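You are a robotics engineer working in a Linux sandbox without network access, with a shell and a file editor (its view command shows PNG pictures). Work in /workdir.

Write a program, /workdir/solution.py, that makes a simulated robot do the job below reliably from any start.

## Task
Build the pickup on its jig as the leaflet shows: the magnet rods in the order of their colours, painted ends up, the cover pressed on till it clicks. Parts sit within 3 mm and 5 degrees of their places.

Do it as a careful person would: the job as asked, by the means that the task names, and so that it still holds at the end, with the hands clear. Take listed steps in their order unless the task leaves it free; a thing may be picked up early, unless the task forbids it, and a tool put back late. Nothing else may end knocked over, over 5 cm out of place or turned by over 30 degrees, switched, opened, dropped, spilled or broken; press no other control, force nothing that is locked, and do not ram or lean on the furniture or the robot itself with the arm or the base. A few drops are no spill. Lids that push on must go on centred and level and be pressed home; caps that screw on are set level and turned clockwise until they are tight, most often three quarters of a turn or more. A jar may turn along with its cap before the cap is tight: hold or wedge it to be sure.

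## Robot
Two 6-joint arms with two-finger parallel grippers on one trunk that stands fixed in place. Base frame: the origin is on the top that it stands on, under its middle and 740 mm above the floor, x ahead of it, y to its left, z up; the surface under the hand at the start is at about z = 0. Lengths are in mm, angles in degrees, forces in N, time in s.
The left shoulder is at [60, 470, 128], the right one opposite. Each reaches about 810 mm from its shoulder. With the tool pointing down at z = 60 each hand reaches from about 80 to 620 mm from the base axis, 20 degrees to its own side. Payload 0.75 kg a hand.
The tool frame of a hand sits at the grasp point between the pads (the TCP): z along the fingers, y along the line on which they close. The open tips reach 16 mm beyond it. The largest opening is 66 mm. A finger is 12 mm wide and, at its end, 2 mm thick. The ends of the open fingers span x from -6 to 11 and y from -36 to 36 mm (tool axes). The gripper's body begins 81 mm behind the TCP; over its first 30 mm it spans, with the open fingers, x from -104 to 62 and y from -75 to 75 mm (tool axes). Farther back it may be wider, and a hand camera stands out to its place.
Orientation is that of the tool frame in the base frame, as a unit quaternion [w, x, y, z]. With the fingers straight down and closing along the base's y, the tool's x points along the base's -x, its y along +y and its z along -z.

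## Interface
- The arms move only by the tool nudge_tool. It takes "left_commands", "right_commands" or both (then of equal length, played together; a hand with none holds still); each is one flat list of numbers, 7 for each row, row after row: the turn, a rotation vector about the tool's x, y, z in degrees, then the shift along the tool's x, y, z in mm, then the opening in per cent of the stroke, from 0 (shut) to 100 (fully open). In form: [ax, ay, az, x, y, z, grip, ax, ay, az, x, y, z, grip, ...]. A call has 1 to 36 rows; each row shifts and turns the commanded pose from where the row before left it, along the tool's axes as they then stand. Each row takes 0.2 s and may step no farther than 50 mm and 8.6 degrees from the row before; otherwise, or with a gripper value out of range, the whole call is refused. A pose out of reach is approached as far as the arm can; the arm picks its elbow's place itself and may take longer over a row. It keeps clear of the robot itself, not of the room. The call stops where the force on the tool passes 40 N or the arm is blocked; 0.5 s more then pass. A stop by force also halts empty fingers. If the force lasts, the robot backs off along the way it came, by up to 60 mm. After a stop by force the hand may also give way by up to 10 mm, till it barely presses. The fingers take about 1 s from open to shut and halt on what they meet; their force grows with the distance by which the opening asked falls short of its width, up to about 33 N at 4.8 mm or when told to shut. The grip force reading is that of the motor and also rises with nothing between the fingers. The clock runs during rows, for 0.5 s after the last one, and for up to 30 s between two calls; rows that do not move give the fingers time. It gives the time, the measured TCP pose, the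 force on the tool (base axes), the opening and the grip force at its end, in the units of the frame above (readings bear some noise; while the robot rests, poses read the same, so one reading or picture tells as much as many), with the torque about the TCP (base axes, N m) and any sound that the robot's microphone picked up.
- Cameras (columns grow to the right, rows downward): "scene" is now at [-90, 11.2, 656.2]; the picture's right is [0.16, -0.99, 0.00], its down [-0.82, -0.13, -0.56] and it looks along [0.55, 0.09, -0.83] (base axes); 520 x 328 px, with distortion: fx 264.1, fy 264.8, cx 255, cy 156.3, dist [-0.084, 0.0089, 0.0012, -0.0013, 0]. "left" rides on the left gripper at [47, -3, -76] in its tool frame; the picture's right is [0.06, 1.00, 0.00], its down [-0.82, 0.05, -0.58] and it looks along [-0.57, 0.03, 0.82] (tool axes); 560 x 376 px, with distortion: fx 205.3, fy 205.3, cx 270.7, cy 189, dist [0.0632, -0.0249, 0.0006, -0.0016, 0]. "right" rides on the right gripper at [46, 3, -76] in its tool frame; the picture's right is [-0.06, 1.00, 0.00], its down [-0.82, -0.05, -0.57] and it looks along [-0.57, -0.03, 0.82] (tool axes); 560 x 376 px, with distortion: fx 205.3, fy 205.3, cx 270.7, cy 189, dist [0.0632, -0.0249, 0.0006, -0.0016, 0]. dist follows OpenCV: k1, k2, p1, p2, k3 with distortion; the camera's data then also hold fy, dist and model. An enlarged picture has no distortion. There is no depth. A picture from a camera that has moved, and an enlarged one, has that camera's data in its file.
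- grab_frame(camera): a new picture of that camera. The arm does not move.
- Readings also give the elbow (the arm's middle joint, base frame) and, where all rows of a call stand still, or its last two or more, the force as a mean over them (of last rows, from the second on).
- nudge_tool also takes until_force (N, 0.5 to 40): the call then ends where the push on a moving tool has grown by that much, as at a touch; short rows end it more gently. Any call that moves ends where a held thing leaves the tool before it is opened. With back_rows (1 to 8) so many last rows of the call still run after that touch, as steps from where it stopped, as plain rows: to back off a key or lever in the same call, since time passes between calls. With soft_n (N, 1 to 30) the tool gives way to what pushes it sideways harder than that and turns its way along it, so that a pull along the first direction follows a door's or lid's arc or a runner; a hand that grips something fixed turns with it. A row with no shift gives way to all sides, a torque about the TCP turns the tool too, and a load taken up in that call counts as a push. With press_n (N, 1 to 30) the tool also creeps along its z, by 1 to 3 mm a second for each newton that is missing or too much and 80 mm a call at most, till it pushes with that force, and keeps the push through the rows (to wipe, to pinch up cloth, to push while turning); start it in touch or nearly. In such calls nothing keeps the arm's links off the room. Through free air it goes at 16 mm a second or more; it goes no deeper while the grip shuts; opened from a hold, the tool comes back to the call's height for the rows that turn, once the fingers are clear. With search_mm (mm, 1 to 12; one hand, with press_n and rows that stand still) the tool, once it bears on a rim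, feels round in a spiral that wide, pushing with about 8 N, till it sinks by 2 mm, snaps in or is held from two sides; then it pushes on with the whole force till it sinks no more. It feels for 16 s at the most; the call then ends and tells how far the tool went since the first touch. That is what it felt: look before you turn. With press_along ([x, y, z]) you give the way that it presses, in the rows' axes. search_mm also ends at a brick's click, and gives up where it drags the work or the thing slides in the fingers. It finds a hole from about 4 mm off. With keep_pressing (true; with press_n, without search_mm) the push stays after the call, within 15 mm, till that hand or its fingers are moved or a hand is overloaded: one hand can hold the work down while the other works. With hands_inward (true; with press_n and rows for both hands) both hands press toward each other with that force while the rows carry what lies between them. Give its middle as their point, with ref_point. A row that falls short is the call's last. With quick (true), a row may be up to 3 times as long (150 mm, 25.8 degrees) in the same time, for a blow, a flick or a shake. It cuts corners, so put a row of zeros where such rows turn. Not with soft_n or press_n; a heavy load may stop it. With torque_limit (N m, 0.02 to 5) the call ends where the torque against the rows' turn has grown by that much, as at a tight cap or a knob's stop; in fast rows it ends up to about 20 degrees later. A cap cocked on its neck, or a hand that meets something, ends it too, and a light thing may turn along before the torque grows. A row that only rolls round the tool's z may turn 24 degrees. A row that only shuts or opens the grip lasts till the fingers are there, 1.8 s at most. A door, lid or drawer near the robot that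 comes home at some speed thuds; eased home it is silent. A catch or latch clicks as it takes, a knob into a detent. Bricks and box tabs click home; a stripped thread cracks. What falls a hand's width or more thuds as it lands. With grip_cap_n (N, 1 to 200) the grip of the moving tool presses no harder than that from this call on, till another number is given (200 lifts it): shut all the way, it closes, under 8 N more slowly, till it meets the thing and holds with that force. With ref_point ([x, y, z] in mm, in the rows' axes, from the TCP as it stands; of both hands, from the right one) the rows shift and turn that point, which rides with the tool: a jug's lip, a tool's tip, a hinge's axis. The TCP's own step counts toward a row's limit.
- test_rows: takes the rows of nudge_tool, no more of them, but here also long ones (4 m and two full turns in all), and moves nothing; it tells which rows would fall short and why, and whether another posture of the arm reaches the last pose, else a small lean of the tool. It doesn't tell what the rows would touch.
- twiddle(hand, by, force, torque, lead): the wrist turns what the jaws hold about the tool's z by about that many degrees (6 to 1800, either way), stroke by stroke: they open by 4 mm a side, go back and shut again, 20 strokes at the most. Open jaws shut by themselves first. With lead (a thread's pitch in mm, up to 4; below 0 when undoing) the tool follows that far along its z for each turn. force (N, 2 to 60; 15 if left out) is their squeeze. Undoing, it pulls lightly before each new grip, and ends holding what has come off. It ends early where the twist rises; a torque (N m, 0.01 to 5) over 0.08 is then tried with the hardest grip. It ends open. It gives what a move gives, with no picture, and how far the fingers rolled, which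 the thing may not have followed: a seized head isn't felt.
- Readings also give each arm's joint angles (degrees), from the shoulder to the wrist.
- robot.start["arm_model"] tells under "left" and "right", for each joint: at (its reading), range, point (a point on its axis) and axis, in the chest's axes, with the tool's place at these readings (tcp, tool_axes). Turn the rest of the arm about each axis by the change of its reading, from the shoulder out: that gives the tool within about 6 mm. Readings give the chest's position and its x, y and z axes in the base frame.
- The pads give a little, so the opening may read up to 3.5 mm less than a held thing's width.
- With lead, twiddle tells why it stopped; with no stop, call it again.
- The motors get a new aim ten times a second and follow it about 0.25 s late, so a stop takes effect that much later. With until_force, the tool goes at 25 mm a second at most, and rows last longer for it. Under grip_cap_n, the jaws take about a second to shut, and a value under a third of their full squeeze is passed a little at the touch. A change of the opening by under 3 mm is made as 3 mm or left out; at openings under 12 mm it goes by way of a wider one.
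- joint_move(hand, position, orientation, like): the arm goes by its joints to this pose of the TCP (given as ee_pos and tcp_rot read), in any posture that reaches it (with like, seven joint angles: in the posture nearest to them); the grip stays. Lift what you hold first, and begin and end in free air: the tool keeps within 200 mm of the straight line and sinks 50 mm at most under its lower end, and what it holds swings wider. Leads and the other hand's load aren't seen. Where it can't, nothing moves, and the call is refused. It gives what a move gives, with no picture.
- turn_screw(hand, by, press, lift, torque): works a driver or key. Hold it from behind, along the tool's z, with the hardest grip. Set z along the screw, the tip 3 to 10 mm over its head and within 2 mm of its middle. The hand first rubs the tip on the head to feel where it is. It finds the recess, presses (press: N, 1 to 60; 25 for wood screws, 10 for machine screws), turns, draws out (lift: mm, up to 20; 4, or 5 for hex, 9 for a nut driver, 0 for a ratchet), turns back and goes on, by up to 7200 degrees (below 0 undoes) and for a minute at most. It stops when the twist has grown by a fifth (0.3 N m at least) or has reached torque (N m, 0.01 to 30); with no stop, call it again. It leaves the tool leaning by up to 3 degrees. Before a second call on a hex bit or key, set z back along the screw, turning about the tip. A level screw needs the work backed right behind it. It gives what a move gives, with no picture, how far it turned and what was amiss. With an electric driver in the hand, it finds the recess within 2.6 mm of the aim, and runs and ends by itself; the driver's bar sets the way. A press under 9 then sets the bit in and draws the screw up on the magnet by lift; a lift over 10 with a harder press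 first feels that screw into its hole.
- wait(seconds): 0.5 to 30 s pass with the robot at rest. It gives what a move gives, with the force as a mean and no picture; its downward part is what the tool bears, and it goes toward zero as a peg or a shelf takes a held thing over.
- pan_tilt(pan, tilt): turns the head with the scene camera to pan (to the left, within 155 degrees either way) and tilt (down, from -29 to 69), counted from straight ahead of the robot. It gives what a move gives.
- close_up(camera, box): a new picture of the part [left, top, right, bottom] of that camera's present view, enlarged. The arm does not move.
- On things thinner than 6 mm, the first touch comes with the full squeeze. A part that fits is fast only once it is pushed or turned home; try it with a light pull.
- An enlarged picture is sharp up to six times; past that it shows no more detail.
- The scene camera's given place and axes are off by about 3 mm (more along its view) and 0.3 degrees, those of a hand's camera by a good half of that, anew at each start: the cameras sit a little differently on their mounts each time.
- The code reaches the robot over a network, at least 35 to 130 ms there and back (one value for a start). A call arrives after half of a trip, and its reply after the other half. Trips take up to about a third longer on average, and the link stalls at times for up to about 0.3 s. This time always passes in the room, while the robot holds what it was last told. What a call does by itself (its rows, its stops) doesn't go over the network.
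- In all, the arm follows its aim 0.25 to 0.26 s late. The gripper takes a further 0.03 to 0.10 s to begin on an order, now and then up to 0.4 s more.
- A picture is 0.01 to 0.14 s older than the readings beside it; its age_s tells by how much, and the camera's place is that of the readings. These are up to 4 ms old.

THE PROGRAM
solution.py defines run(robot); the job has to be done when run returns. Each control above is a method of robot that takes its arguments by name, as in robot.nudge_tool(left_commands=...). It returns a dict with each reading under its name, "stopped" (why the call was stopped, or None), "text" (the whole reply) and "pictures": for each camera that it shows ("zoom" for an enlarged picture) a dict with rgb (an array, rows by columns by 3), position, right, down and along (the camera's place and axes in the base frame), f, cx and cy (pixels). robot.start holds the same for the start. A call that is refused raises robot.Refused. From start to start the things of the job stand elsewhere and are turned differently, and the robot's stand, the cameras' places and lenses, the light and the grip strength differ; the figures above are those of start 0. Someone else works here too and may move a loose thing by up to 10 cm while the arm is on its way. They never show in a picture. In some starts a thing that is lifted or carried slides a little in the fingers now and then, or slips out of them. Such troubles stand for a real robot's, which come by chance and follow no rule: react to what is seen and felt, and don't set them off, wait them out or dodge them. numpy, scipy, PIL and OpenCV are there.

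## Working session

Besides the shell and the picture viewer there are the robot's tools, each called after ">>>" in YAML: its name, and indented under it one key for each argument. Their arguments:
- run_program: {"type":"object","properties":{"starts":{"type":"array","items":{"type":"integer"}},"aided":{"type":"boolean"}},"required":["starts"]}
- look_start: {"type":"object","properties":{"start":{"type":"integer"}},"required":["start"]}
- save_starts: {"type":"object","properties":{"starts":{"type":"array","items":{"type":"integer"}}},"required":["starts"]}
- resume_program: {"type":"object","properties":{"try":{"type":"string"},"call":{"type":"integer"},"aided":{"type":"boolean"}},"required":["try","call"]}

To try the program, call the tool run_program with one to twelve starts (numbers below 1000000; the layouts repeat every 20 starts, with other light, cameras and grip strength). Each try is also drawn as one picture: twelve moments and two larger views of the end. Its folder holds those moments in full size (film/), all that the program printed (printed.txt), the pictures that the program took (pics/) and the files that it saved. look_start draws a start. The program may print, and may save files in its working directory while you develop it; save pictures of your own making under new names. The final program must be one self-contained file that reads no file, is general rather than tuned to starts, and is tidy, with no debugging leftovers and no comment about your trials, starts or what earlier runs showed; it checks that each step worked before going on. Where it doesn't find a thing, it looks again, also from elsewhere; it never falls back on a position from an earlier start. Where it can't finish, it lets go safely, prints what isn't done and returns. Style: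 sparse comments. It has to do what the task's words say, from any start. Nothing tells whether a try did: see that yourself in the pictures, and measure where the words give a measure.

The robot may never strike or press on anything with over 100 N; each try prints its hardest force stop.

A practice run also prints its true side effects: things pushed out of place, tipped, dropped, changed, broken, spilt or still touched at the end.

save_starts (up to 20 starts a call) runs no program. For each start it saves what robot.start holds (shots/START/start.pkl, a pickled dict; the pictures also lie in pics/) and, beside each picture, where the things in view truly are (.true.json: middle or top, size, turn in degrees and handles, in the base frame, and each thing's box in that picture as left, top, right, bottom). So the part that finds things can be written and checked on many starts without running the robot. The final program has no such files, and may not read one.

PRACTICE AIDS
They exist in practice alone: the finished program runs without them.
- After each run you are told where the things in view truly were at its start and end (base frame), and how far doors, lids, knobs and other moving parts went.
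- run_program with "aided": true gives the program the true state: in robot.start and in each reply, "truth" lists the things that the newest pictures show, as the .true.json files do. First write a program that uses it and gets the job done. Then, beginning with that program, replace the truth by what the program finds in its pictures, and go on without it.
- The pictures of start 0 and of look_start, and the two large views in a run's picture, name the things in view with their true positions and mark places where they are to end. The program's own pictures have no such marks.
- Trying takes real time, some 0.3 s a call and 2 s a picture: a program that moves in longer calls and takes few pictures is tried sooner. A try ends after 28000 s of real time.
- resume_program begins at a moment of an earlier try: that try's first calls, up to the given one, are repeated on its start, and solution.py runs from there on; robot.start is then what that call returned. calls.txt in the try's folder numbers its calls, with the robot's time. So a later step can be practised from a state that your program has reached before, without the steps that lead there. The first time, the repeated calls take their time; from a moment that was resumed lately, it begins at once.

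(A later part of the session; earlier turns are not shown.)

View /tmp/m.jpg

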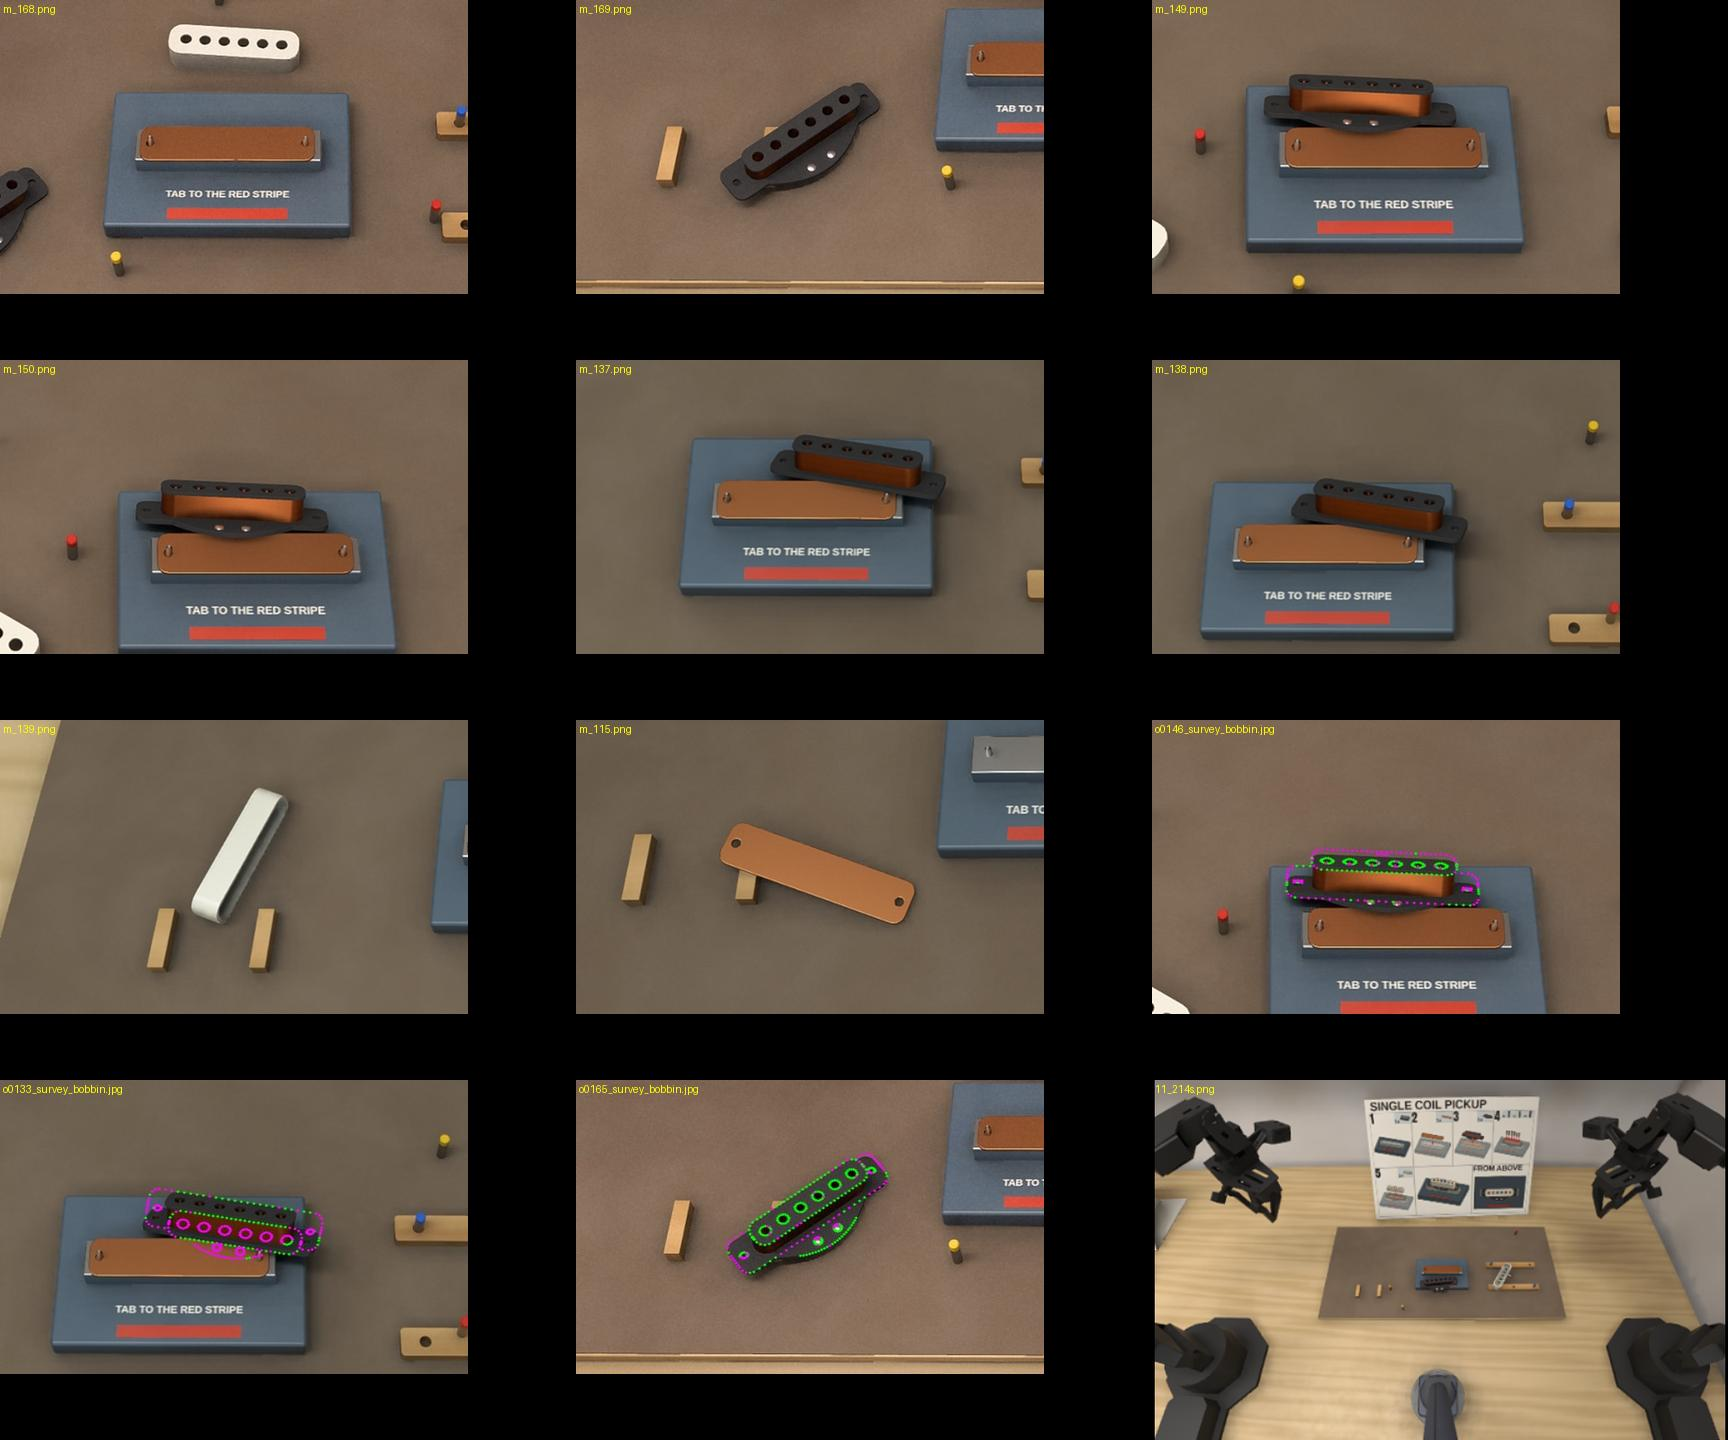

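```bash
cd /workdir && ls && wc -l src/*.py && cat mk.sh && cat src/a_geo.py src/b_arm.py
```

```text
aims.py
cal1.pkl
cal1.py
cal2.py
capfit.py
capfit2.py
col.py
dv.py
fing.py
fing2.py
fitjig.py
fitparts.py
fm.py
fm2.py
fr1.py
fr2.py
fr3.py
fr4.py
good_017.py
good_018.py
hc.py
jc.py
jc2.py
jc3.py
jl.py
jt.py
jt2.py
jt3.py
kin.py
kin_body.txt
lag.py
lib0.py
mk.sh
mont.py
pics
plt.py
rep.py
runs
shots
sl.py
slip.py
solution.py
src
src_017
start0
sv0.py
sv1.py
vis0.py
vis1.py
   72 src/a_geo.py
  271 src/b_arm.py
  201 src/c_vis.py
   87 src/d_parts.py
   57 src/dev.py
  187 src/e_find.py
  360 src/f_job.py
   24 src/x_aided.py
   43 src/x_mess.py
  213 src/x_try1.py
 1515 total
#!/bin/sh
# mk.sh [extra dev files]: development build
cd /workdir; cat src/a_geo.py src/b_arm.py src/c_vis.py src/d_parts.py src/e_find.py src/f_job.py "$@" src/dev.py > solution.py; python3 -c "import solution" && python3 -m pyflakes solution.py 2>/dev/null | head
"""Builds a single-coil pickup on its jig: plate, bobbin, six magnet rods, cover."""
import itertools

import cv2
import numpy as np
from scipy.optimize import least_squares
from scipy.spatial.transform import Rotation


# ---------------------------------------------------------------- geometry (mm, degrees)

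def rot(v):
    return cv2.Rodrigues(np.radians(np.asarray(v, float)))[0]


def rotvec(R):
    return Rotation.from_matrix(R).as_rotvec(degrees=True)


def frame(R=np.eye(3), p=(0, 0, 0)):
    M = np.eye(4)
    M[:3, :3], M[:3, 3] = R, p
    return M


def shift(x=0., y=0., z=0.):
    return frame(p=(x, y, z))


def turn(x=0., y=0., z=0.):
    return frame(rot((x, y, z)))


def twist(v):
    return frame(rot(v[3:]), v[:3])


def untwist(M):
    return np.r_[M[:3, 3], rotvec(M[:3, :3])]


def inv(M):
    return frame(M[:3, :3].T, -M[:3, :3].T @ M[:3, 3])


def at(M, P):
    return np.asarray(P, float) @ M[:3, :3].T + M[:3, 3]


def norm(v):
    return np.linalg.norm(v, axis=-1)


def unit(v):
    return v / np.maximum(norm(v), 1e-9)[..., None]


def heading(M):
    return np.degrees(np.arctan2(M[1, 0], M[0, 0]))


def lean(M):
    return np.degrees(np.arccos(np.clip(M[2, 2], -1, 1)))


def level(M):
    return shift(*M[:3, 3]) @ turn(z=heading(M))


class Failed(Exception):
    pass


# ---------------------------------------------------------------- arms

JOINTS = [0, 1, 3, 4, 5, 6]                       # the third reading is no joint
FINGER = np.array([[18.3, 22.3, -31.6], [8.8, 1.7, 15.8], [8.8, 0, 15.8], [-1.2, 0, 15.8], [-26.8, 7, -56.6]])
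TIP = np.array([3.8, 0, 15.8])                    # middle of the fingertips in the tool frame
STROKE = 66.
LEAD = np.array([[-.3, -.3, -1.2, 0, -.2, -.3],    # aim less position of a joint that runs backward
                 [.3, -.3, -.05, .1, .1, .35]])    # and forward
STILL = np.array([.04, .04, .08, .02, .02, .1])   # smaller steps are not worth taking
SHOULDER = np.eye(6)[1]
CARRY = 85.                                       # height of the fingertips on their way
ELBOW_ROOM = 495.                                 # how far the elbows may stand out sideways


class Chain:
    def __init__(self, start, hand):
        model = start['arm_model'][hand]
        chest = frame(np.array(start['chest axes']).T, start['chest position'])
        self.zero = np.array(model['at'])[JOINTS]
        self.range = np.array(model['range'])[JOINTS]
        self.points = at(chest, np.array(model['point'])[JOINTS])
        self.axes = unit(np.array(model['axis'])[JOINTS] @ chest[:3, :3].T)
        self.tool = frame(rot(rotvec(chest[:3, :3] @ np.array(model['tool_axes']).T)), at(chest, model['tcp']))

    def walk(self, q):
        M, points, axes = np.eye(4), [], []
        for p, a, angle in zip(self.points, self.axes, q - self.zero):
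            points.append(at(M, p))
            axes.append(M[:3, :3] @ a)
            R = rot(a * angle)
            M = M @ frame(R, p - R @ p)
        return M @ self.tool, np.array(points), np.array(axes)

    def fk(self, q):
        return self.walk(q)[0]

    def jacobian(self, q, point=(0, 0, 0)):
        M, points, axes = self.walk(q)
        return M, np.vstack([np.radians(np.cross(axes, at(M, point) - points).T), axes.T])

    def ik(self, goal, q):
        for _ in range(30):
            M, J = self.jacobian(q)
            error = np.r_[goal[:3, 3] - M[:3, 3], rotvec(goal[:3, :3] @ M[:3, :3].T)]
            if np.abs(error).max() < 1e-3:
                return q
            step = np.linalg.lstsq(J, error, rcond=None)[0]
            q = q + step * min(1, 15 / np.abs(step).max())
        return None

    def posture(self, goal):
        """The elbow-up joint angles for a pose of the hand, or None."""
        q = np.array([self.zero[0], 10, 75, 0, 95, 0.])
        bearing = [np.angle(complex(*(M[:2, 3] - self.points[0, :2])), deg=True) for M in (self.fk(q), goal)]
        q[0] += (bearing[1] - bearing[0]) * self.axes[0, 2]
        M, _, axes = self.walk(q)
        q[5] += (heading(goal) - heading(M)) * np.sign(axes[5, 2])
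        q = self.ik(goal, q)
        if q is None:
            return None
        q[5] = (q[5] + 180) % 360 - 180
        return q if q[2] > 15 and ((q > self.range[:, 0] + 2) & (q < self.range[:, 1] - 2)).all() else None


def tool_reading(reply, hand):
    return frame(Rotation.from_quat(np.roll(reply[hand + '_tcp_rot'], -1)).as_matrix(), reply[hand + '_ee_pos'])


class Arm:
    """One arm. Poses given to it and by it are true ones; self.q and self.aim are in the motors' own terms."""

    def __init__(self, robot, hand):
        self.robot, self.hand = robot, hand
        self.side = 1 if hand == 'left' else -1
        self.chain = Chain(robot.start, hand)
        self.base = self.chain.points[0, :2]
        self.rest = shift(300, self.side * 330, 230) @ turn(z=180 - self.side * 30) @ turn(x=180)
        self.offset = np.zeros(6)
        self.lens = robot.start['pictures'][hand]
        self.mount = inv(tool_reading(robot.start, hand)) @ View(self.lens).cam
        self.learned = np.zeros((2, 6))
        self.opening = 100.
        self.jig = None                           # the jig as this arm's camera places it
        self.snapped = False
        self.read(robot.start)
        self.aim, self.adrift = self.q.copy(), True

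    def read(self, reply):
        joints = np.array(reply[self.hand + '_joint angles'])[JOINTS]
        precise = self.chain.ik(tool_reading(reply, self.hand), joints)
        self.q = joints if precise is None else precise
        self.gap = reply[self.hand + '_finger_gap']
        self.text, self.stopped = reply.get('text', ''), reply.get('stopped')
        self.snapped |= 'snap' in self.text or 'click' in self.text

    def pose(self):
        return self.chain.fk(self.q + self.offset)

    def strain(self, goal):
        """How awkward a pose is for the arm; infinite if it can't take it."""
        q = self.chain.posture(goal)
        if q is None or q[2] < 21 or np.abs(q - self.offset)[[3, 5]].max() > 172:
            return np.inf
        if self.side * self.chain.walk(q)[1][2, 1] > ELBOW_ROOM:
            return np.inf
        return (max(45 - q[2], 0) / 12) ** 2 + (max(abs(q[5]) - 150, 0) / 10) ** 2

    def hover(self, goal, height):
        """A pose that high over the goal, drawn in or out as far as the arm needs."""
        outward = unit(goal[:2, 3] - self.base)
        for distance in sorted(range(-90, 91, 5), key=abs):
            pose = shift(*outward * distance, height) @ goal
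            if self.strain(pose) < np.inf:
                return pose
        raise Failed(f'a pose is out of the {self.hand} arm\'s reach')

    def anchor(self, goal):
        """An absolute move in free air, after which the commanded pose is known exactly."""
        q = self.chain.posture(goal) - self.offset
        goal = self.chain.fk(q)
        self.read(self.robot.joint_move(
            hand=self.hand, position=goal[:3, 3].tolist(), like=np.insert(q, 2, 0).tolist(),
            orientation=np.roll(Rotation.from_matrix(goal[:3, :3]).as_quat(), 1).tolist()))
        self.aim, self.adrift = (self.q.copy(), True) if self.stopped else (q, False)

    def play(self, aims, **options):
        """Sends joint aims as rows; False if the arm was stopped on the way."""
        steps, previous = [], self.aim
        for q in aims:
            step = untwist(inv(self.chain.fk(previous)) @ self.chain.fk(q))
            count = int(max(norm(step[:3]) / 44, norm(step[3:]) / 7.8)) + 1
            steps += [previous + (q - previous) * (k + 1) / count for k in range(count)]
            previous = q
        for first in range(0, len(steps), 36):
            poses = [self.chain.fk(q) for q in [self.aim] + steps[first:first + 36]]
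            rows = [[*np.roll(untwist(inv(a) @ b), 3), self.opening] for a, b in zip(poses, poses[1:])]
            self.read(self.robot.nudge_tool(**{self.hand + '_commands': np.ravel(rows).tolist()}, **options))
            self.aim = steps[first:first + 36][-1]
            if self.stopped or 'out of reach' in self.text or 'press_n' in options:
                self.aim, self.adrift = self.q.copy(), True
                return False
        return True

    def lead(self, q):
        points = self.chain.walk(q)[1]
        lead = LEAD + self.learned
        lead[0, 1] -= norm(points[[2, 4], :2] - self.base) @ [.002, .0027]   # the shoulder's friction grows with its load
        return lead

    def follow(self, path, joints=range(6), rest=None, free=True):
        """Runs joints along a path with a lead for friction, then eases their motors so that nothing creeps."""
        start, used = self.q, np.isin(np.arange(6), joints)
        rest = self.aim if rest is None else rest
        aims, way, mark = [], np.zeros(6), start
        for q in path:
            moved = np.abs(q - mark) > STILL
            way, mark = np.where(moved, np.sign(q - mark), way), np.where(moved, q, mark)
            lead = self.lead(q)
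            aims.append(np.where(used, q + lead.mean(0) + way * (lead[1] - lead[0]) / 2, rest))
        done = self.play(aims + [aims[-1]] * 2 + [np.where(used, path[-1] + lead.mean(0), rest)])
        if done and free and not self.adrift:
            miss = np.clip(path[-1] - self.q, -.6, .6) * used * (np.abs(self.q - start) > 3 * STILL) * (way != 0)
            self.learned += np.where(way == np.array([[-1], [1]]), 1, .4) * miss * [.4, .5, .35, .2, .2, .4]
        return done

    def path_to(self, goal, step):
        start, end = self.q + self.offset, self.chain.posture(goal)
        if end is None:
            raise Failed(f'a pose is out of the {self.hand} arm\'s reach')
        origin = self.pose()[:3, 3]
        count = int(max(norm(goal[:3, 3] - origin) / step, np.abs(end - start).max() / 7)) + 1
        path = []
        for s in (np.arange(count) + 1) / count:
            seed = start + s * (end - start)
            pose = self.chain.fk(seed)
            point = origin + s * (goal[:3, 3] - origin)
            if norm((goal[:3, 3] - origin)[:2]) > 60:     # a swing round the shoulder keeps the elbow in
                point[:2] = pose[:2, 3]
            q = self.chain.ik(frame(pose[:3, :3], point), seed)
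            path.append((seed if q is None or q[2] < 20 else q) - self.offset)
        return path

    def move(self, goal, step=25., free=True):
        self.follow(self.path_to(goal, step), free=free)
        if self.stopped:
            raise Failed(f'the {self.hand} arm was stopped ({self.stopped})')

    def rise(self, height=CARRY, step=8.):
        """Lifts the fingertips to a height, straight up at first."""
        tool = self.pose()
        climb = height - at(tool, TIP)[2]
        if climb > 30:
            self.move(self.hover(tool, 18), step / 2, free=False)
        if climb > 3:
            self.move(self.hover(tool, climb), step * 1.5)
        if self.adrift:
            self.anchor(self.hover(tool, max(climb, 0)))

    def above(self, goal, point, height):
        """The pose from which the shoulder alone lowers a point of the tool by that height to the goal."""
        q = self.chain.posture(goal)
        if q is None:
            raise Failed(f'a pose is out of the {self.hand} arm\'s reach')
        return self.chain.fk(q + SHOULDER * height / self.chain.jacobian(q, point)[1][2, 1])

    def correction(self, goal, point):
        """Steps of shoulder and wrist that bring a point of the tool to its goal, and the sideways miss they mend."""
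        M, J = self.chain.jacobian(self.q + self.offset, point)
        error = np.r_[at(goal, point) - at(M, point), rotvec(goal[:3, :3] @ M[:3, :3].T)[2]]
        step = np.zeros(6)
        step[[1, 3, 4, 5]] = np.linalg.solve(J[np.ix_([0, 1, 2, 5], [1, 3, 4, 5])], error)
        return step, J[:2, 3:] @ step[3:], J[2, 1]

    def trim(self, goal, point, height, within, yaw_within):
        """Brings a point of the tool over its goal with the wrist, which has the least friction."""
        for _ in range(4):
            step, miss, rate = self.correction(goal, point)
            off = abs(step[1] * rate + height)
            trace('trim', miss, -step[1] * rate, step[5])
            if norm(miss) < within and off < max(1., .4 * height) and abs(step[5]) < yaw_within:
                return
            if norm(miss) > 3.5:
                self.move(self.above(goal, point, height), 8)
                continue
            rest = self.aim + .7 * step * [0, 0, 0, 1, 1, 0]
            joints = [1] * int(off > max(.8, .35 * height)) + [5] * int(abs(step[5]) > .6 * yaw_within)
            if joints:
                self.follow([self.q + step + SHOULDER * height / rate], joints, rest)
            else:
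                self.play([rest])

    def lower(self, goal, point, beyond):
        """Lowers a point of the tool to its goal and beyond, as far as what it meets lets it."""
        step, _, rate = self.correction(goal, point)
        drop = step[1] - beyond / rate
        count = int(abs(drop * rate) / 1.5) + 1
        self.follow([self.q + SHOULDER * drop * (k + 1) / count for k in range(count)], [1], free=False)

    def relax(self):
        self.play([self.q + self.lead(self.q).mean(0)] * 2)

    def press(self, force, rows):
        self.play([self.aim] * rows, press_n=force, press_along=(-self.pose()[2, :3]).tolist())

    def grip(self, width, **options):
        self.opening = float(np.clip(width / STROKE * 100, 0, 100))
        self.play([self.aim] * 3, **options)

    def look(self, points, margin):
        """A close-up round some points."""
        box = zoom_box(self.lens, at(inv(self.pose() @ self.mount), points), margin)
        view = View(self.robot.close_up(camera=self.hand, box=box)['pictures']['zoom'])
        view.tool = self.pose()
        view.cam = view.tool @ self.mount
        view.hide_fingers(view.tool, self.gap)
        return view


def zoom_box(lens, points, margin):
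    """The box of a camera's picture that holds points given in its own axes, with a margin in mm."""
    size = np.array(lens['rgb'].shape[1::-1], float)
    points = np.atleast_2d(points)
    depth = np.maximum(points[:, 2:], 20.)
    uv = np.clip(points[:, :2] / depth, -2, 2) * lens['f'] + [lens['cx'], lens['cy']]
    pad = margin * lens['f'] / depth
    low, high = np.clip((uv - pad).min(0), 0, size), np.clip((uv + pad).max(0), 0, size)
    half = size / 2 * max(((high - low) / size).max(), 1 / 6)
    middle = np.clip((low + high) / 2, half, size - half)
    return np.r_[middle - half, middle + half].tolist()
```

```bash
cd /workdir && cat src/c_vis.py src/d_parts.py
```

```text
# ---------------------------------------------------------------- edge models

ANY, LIGHTER, WARMER = np.array([[0, 0, 0, 0], [.58, .58, .58, 0], [0, 0, 0, 1]])   # what an edge's outer side looks like


def outline(length, width, radius, counts=(24, 6, 4), centre=(0, 0)):
    points, normals = [], []
    for side in (1, -1):
        for t in (np.arange(counts[0]) + .5) / counts[0] * 2 - 1:
            points.append([t * (length / 2 - radius - .5), side * width / 2])
            normals.append([0, side])
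        for t in (np.arange(counts[1]) + .5) / max(counts[1], 1) * 2 - 1:
            points.append([side * length / 2, t * max(width / 2 - radius - .5, .3)])
            normals.append([side, 0])
    for d in arc(0, 0, 1, 4 * counts[2])[1]:
        points.append(np.sign(d) * [length / 2 - radius, width / 2 - radius] + radius * d)
        normals.append(d)
    return np.array(points) + centre, np.array(normals, float)


def arc(x, y, radius, count=16, start=0., end=360.):
    a = np.radians(start + (np.arange(count) + .5) / max(count, 1) * (end - start))
    normals = np.c_[np.cos(a), np.sin(a)]
    return normals * radius + [x, y], normals


def rim(curve, profile, hole=False, outside=ANY):
    """Edge samples of a plane curve swept along a profile of (offset, z); the outermost one in the picture counts."""
    points, normals = curve
    count = len(points)
    profile = (list(profile) + [profile[-1]] * 4)[:4]
    out = np.c_[normals, np.zeros(count)]
    return dict(P=np.stack([np.c_[points + normals * o, np.full(count, z)] for o, z in profile], 1), N=out,
                T=np.cross([0, 0, 1], out), side=np.full(count, -1 if hole else 1), outside=np.tile(outside, (count, 1)))


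def line(a, b, count, out, outside=ANY):
    a, b = np.array(a, float), np.array(b, float)
    points = a + (b - a) * ((np.arange(count) + .5) / count)[:, None]
    return dict(P=np.repeat(points[:, None], 4, 1), N=np.tile(np.array(out, float), (count, 1)),
                T=np.tile(unit(b - a), (count, 1)), side=np.ones(count), outside=np.tile(outside, (count, 1)))


def join(*models):
    return {key: np.concatenate([m[key] for m in models]) for key in models[0]}


def moved(model, M):
    return dict(model, P=at(M, model['P']), N=model['N'] @ M[:3, :3].T, T=model['T'] @ M[:3, :3].T)


def finger_corners(gap, side):
    return (FINGER + [0, gap / 2, 0]) * [1, side, 1]


def finger_model(gap):
    edges = []
    for side in (1, -1):
        outer, edge, front, back, heel = finger_corners(gap, side)
        edges += [line(front + .1 * (back - front), back - .1 * (back - front), 10, (0, -side, 0), LIGHTER),
                  line(back + .03 * (heel - back), back + .5 * (heel - back), 14, (0, -side, 0), LIGHTER),
                  line(edge + .03 * (outer - edge), edge + .5 * (outer - edge), 14, (1, 0, 0), LIGHTER)]
    return join(*edges)


# ---------------------------------------------------------------- pictures

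class View:
    """An undistorted picture with its camera's pose and the regions that the fingers hide."""

    def __init__(self, picture):
        self.rgb, self.f = picture['rgb'], picture['f']
        self.centre = np.array([picture['cx'], picture['cy']])
        if picture.get('dist') is not None:
            lens = np.array([[self.f, 0, picture['cx']], [0, picture['fy'], picture['cy']], [0, 0, 1]])
            square = lens.copy()
            square[1, 1] = self.f
            self.rgb = cv2.undistort(self.rgb, lens, np.array(picture['dist'], float), None, square)
        U, _, V = np.linalg.svd(np.array([picture[k] for k in ('right', 'down', 'along')], float).T)
        self.cam = frame(U @ V, picture['position'])
        self.img = cv2.GaussianBlur(self.rgb.astype(np.float32), (0, 0), .7)
        self.layers = np.dstack([self.img, 60 * np.log((self.img[..., 0] + 8) / (self.img[..., 2] + 8))])
        self.size = np.array(self.rgb.shape[1::-1])
        self.hidden = np.zeros(self.rgb.shape[:2], np.uint8)
        self.blocks = []

    def project(self, P):
        Q = at(inv(self.cam), P)
        return Q[..., :2] / np.maximum(Q[..., 2:], 1.) * self.f + self.centre

    def ray(self, uv):
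        d = (np.asarray(uv, float) - self.centre) / self.f
        return np.concatenate([d, np.ones(d.shape[:-1] + (1,))], -1) @ self.cam[:3, :3].T

    def on_plane(self, uv, z):
        d = self.ray(uv)
        return self.cam[:3, 3] + d * (z - self.cam[2, 3]) / np.minimum(d[..., 2:], -1e-3)

    def scale(self, P):
        return self.f / np.maximum(at(inv(self.cam), P)[..., 2], 1.)

    def sample(self, uv, img=None):
        uv = uv.astype(np.float32)
        return cv2.remap(self.img if img is None else img, uv[..., 0], uv[..., 1], cv2.INTER_CUBIC,
                         borderMode=cv2.BORDER_REPLICATE)

    def hide_fingers(self, tool, gap):
        for side in (1, -1):
            uv = self.project(at(tool, finger_corners(gap, side)))
            far = [uv[4] + 20 * (uv[4] - uv[3]), uv[0] + 20 * (uv[0] - uv[1])]
            cv2.fillPoly(self.hidden, [np.vstack([uv, far]).round().astype(np.int32)], 1)
        self.hidden = cv2.dilate(self.hidden, np.ones((7, 7), np.uint8))

    def shows(self, uv):
        ij = np.clip(uv, 0, self.size - 1).astype(int)
        return ((uv > 3) & (uv < self.size - 4)).all(-1) & (self.hidden[ij[..., 1], ij[..., 0]] == 0)

    def blocked(self, P, blocks):
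        """Which points lie behind one of the boxes (pose, low corner, high corner)."""
        behind = np.zeros(len(P), bool)
        for M, low, high in blocks:
            eye = at(inv(M), self.cam[:3, 3])
            d = at(inv(M), P) - eye + 1e-9
            t = np.sort([(np.array(low) - eye) / d, (np.array(high) - eye) / d], axis=0)
            enter, leave = t[0].max(1), t[1].min(1)
            behind |= (enter < leave) & (enter > 0) & (enter < .99)
        return behind

    def layout(self, model, M, own=()):
        """Where the model's edges should lie: model points, pixels, normals, visibility."""
        P = at(M, model['P'])
        uv = self.project(P)
        along = self.project(P[:, 0] + .1 * model['T'] @ M[:3, :3].T) - uv[:, 0]
        out = self.project(P[:, 0] + .1 * model['N'] @ M[:3, :3].T) - uv[:, 0]
        n = unit(np.c_[along[:, 1], -along[:, 0]])
        n *= np.where((n * out).sum(1) < 0, -1, 1)[:, None]
        pick = np.arange(len(n)), np.argmax((uv * n[:, None]).sum(2) * model['side'][:, None], 1)
        seen = self.shows(uv[pick]) & ~self.blocked(P[pick], self.blocks + [(M, *box) for box in own])
        return model['P'][pick], uv[pick], n, seen

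    def edges(self, uv, n, outside, reach):
        """Distance along each normal to the most likely edge."""
        s = np.arange(-reach - 1, reach + 1.01, .5)
        profile = self.sample(uv[:, None] + s[None, :, None] * n[:, None], self.layers)
        step, s = profile[:, 2:] - profile[:, :-2], s[1:-1]
        power = np.where(outside.any(1)[:, None], (step * outside[:, None]).sum(2), norm(step[..., :3]))
        k = np.clip(np.argmax(power * np.exp(-.5 * (s / reach) ** 2), 1), 1, len(s) - 2)
        a, b, c = (power[np.arange(len(k)), k + d] for d in (-1, 0, 1))
        found = (b >= a) & (b >= c) & (b > 2.5)
        return np.where(found, s[k] + .25 * (a - c) / np.minimum(a - 2 * b + c, -1e-6), 0), found


def fit(view, model, M, sigma, own=(), reaches=(8, 6, 4, 3, 2, 2), prior=None):
    """Moves the pose till the model's edges lie on the picture's; gives the share of edges that agree."""
    prior = M if prior is None else prior
    stiffness = 1 / np.array(sigma, float) ** 2
    for reach in reaches:
        P, uv, n, seen = view.layout(model, M, own)
        d, found = view.edges(uv, n, model['outside'], reach)
        use = seen & found
        P, target, n = P[use], (uv + d[:, None] * n)[use], n[use]
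        for _ in range(4):
            C = inv(view.cam) @ M
            Q = at(C, P)
            r = ((target - view.project(at(M, P))) * n).sum(1)
            g = np.c_[n, -(n * Q[:, :2]).sum(1) / Q[:, 2]] * (view.f / Q[:, 2:]) @ C[:3, :3]
            J = np.c_[g, np.radians(np.cross(P, g))]
            w = 1 / (1 + (r / max(.5, reach / 4)) ** 2) ** 2
            M = M @ twist(np.linalg.solve(J.T @ (J * w[:, None]) + np.diag(stiffness),
                                          J.T @ (w * r) + stiffness * untwist(inv(M) @ prior)))
    return M, (np.abs(r) < 1).sum() / max(seen.sum(), .2 * len(seen))


def slide(view, model, poses, radius, own=(), step=3):
    """Slides each candidate pose across the picture to where the edge directions match best; the best come first."""
    small = cv2.GaussianBlur(view.img, (0, 0), step * .5)[::step, ::step]
    gx, gy = (cv2.Sobel(small, cv2.CV_32F, *d, scale=.125) for d in ((1, 0), (0, 1)))
    energy = ((gx * gx + gy * gy).sum(2) + 25) * (1 + 99. * view.hidden[::step, ::step])
    r = max(int(radius / step), 1)
    a, b = (np.pad(cv2.GaussianBlur(x.sum(2) / energy, (0, 0), .8), 2 * r + 1) for x in (gx * gx - gy * gy, 2 * gx * gy))
    found = []
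    for M in poses:
        _, uv, n, seen = view.layout(model, M, own)
        score = np.zeros((2 * r + 1, 2 * r + 1))
        for (i, j), (nx, ny) in zip((uv[seen] / step).round().astype(int) + r + 1, n[seen]):
            window = np.s_[j:j + 2 * r + 1, i:i + 2 * r + 1]
            score += (nx * nx - ny * ny) * a[window] + 2 * nx * ny * b[window]
        j, i = np.unravel_index(score.argmax(), score.shape)
        offset = view.cam[:3, :2] @ [i - r, j - r] * step / view.scale(M[:3, 3])
        found.append((score[j, i], shift(*offset) @ M))
    return [M for _, M in sorted(found, key=lambda pair: -pair[0])]


def locate(view, model, M, sigma, radius, own=(), guesses=24, reaches=(6, 4, 3, 2, 2), step=3):
    """Searches round a pose that is known to about sigma, and to a radius in mm across the picture."""
    ray = unit(at(inv(M), view.cam[:3, 3]))
    scatter = np.random.default_rng(0).uniform(-1, 1, (guesses, 4)) * np.r_[sigma[2], sigma[3:]]
    poses = [M] + [M @ twist(np.r_[ray * s[0], s[1:]]) for s in scatter]
    starts = slide(view, model, poses, radius * view.scale(M[:3, 3]), own, step)[:4]
    return max((fit(view, model, start, sigma, own, reaches, M) for start in starts), key=lambda pair: pair[1])


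# ---------------------------------------------------------------- the parts
# Own axes: x along the length, the tab and the red stripe at -y, z up from the underside.
# The jig's z counts from the top of its bar; a rod's from its unpainted end.

BOARD, BAR = 9., 35.                              # heights over the table
PINS, PIN_TOP = (-39., 39.), 8.4
HOLES = (np.arange(6) - 2.5) * 10.4
WOOD = np.array([145., 122., 96.])                # mean colour of the table and the board in neutral light


class Part:
    """A kind of part: its edges, its box, the boxes that hide its own edges and those that hide other things."""

    def __init__(self, name, edges, low, high, own=(), solids=None, seat=0., hold=0., width=0.):
        self.name, self.edges, self.low, self.high, self.own = name, edges, np.array(low), np.array(high), own
        self.solids = np.array(solids or [(low, high)], float)
        self.seat, self.hold, self.width = seat, hold, width
        self.corners = np.array([[x, y, z] for x in (low[0], high[0]) for y in (low[1], high[1]) for z in (low[2], high[2])])


class Rod(Part):
    def __init__(self, colour, length):
        cap = join(rim(arc(0, 0, 2.5, 32), [(-.5, length), (0, length - .5), (0, length - 4)]),
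                   rim(arc(0, 0, 2, 12, -90, 90), [(0, length)]))
        super().__init__(colour + ' rod', cap, (-2.5, -2.5, 0), (2.5, 2.5, length), seat=2., hold=length - 10.5, width=5.)
        self.colour, self.length = colour, length
        self.foot = rim(arc(0, 0, 2.5, 12, -70, 70), [(-.5, 0), (0, .5)])


JIG_COLOURS = join(
    rim(outline(123.7, 80, 3, (24, 16, 0)), [(-1.7, -12), (-.5, -12.5), (0, -13.7)], outside=WARMER),
    rim(outline(60.2, 6.1, 0, (20, 10, 0), (0, -33)), [(0, -11.9)], outside=-WARMER))
JIG = Part('jig', join(
    JIG_COLOURS, rim(outline(93.3, 17.6, 1, (16, 6, 0)), [(0, -.15)]),
    *[rim(arc(x, 0, 1.4, 10), [(0, .3), (0, PIN_TOP - 2.5), (-1, PIN_TOP)]) for x in PINS]), (-62, -40, -14), (62, 40, 0))
PLATE = Part('plate', join(
    rim(outline(88, 20, 5), [(-.3, 2), (0, 1.7), (0, .3), (-.3, 0)]),
    *[rim(arc(x, 0, 2.1), [(.2, 2), (0, 1.8), (0, .2), (.2, 0)], True) for x in PINS]),
    (-44, -10, 0), (44, 10, 2), hold=-4., width=20.)
BOBBIN = Part('bobbin', join(
    rim(outline(88, 20, 5), [(0, 2), (0, 0)]),
    rim(outline(66, 14.4, 5.5), [(0, 15)]),
    rim(arc(0, 14.6, 35.6, 24, 240, 300), [(0, 2), (0, 0)]),
    *[rim(arc(x, 0, 1.9), [(0, 2), (0, 0)], True) for x in PINS],
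    *[rim(arc(x, 0, 2.8), [(0, 15), (0, 13.5)], True, LIGHTER) for x in HOLES],
    *[rim(arc(x, -16.1, 2), [(0, 2.3)], outside=-LIGHTER) for x in (-6, 6)]), (-44, -21, 0), (44, 10, 15),
    [((-33, -7.6, 2.5), (33, 7.6, 13)), ((-24, -12, -1), (24, -9, 3.2))],
    [((-44, -10, 0), (44, 10, 2)), ((-33, -7.6, 2), (33, 7.6, 15)), ((-21, -21, 0), (21, -10, 2))], seat=2., hold=5., width=14.4)
COVER = Part('cover', join(
    rim(outline(71, 19, 7.5), [(-.3, 14), (0, 13.7), (0, 0)]),
    *[rim(arc(x, 0, 3.1), [(0, 13.9), (0, 13)], True, LIGHTER) for x in HOLES]),
    (-35.5, -9.5, 0), (35.5, 9.5, 14), seat=4., hold=4., width=19.)
RODS = {colour: Rod(colour, length) for colour, length in (('red', 18.), ('yellow', 19.5), ('blue', 21.))}


class Thing:
    def __init__(self, part, pose):
        self.part, self.pose = part, pose

    def top(self):
        """Points along the upper edge of its box."""
        low, high = self.part.low, self.part.high
        points = outline(*(high - low)[:2], 2, (12, 4, 1), (low + high)[:2] / 2)[0]
        return at(self.pose, np.c_[points, np.full(len(points), high[2])])


def grasp(height, tilt, roll=0., x=0.):
    """The tool's pose in a part's axes: fingertips at that height, the hand leaning to +x by tilt."""
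    return shift(x, 0, height) @ turn(x=roll) @ turn(y=tilt) @ turn(x=180) @ shift(*-TIP)


def finger_room(tool, gap, points):
    """The least distance of some points from the fingers and the space between them."""
    x, y, z = at(inv(tool), points).T
    up = TIP[2] - z
    return np.max([-1.2 - .354 * up - x, x - 8.8 - .2 * up, np.abs(y) - gap / 2 - 1.7 - .435 * up, -up], 0).min()


def body_room(tool, leaflet):
    """The least distance of the gripper's body from the table, the leaflet and the head's post."""
    hull = at(tool, [[x, y, -81] for x, y in ((-104, -25), (-104, 25), (-30, -75), (-30, 75), (30, -75), (30, 75))]
              + [[64, y, -64] for y in (-25, 25)])
    post = at(inv(tool), [[-.14 * z, 0, z] for z in range(60, 260, 20)])
    beside = norm(np.maximum(np.abs(post - [-21, 0, -130]) - [83, 75, 50], 0)).min() - 20
    return min(hull[:, 2].min() - BOARD, (leaflet + .68 * hull[:, 2] - hull[:, 0]).min(), beside)
```

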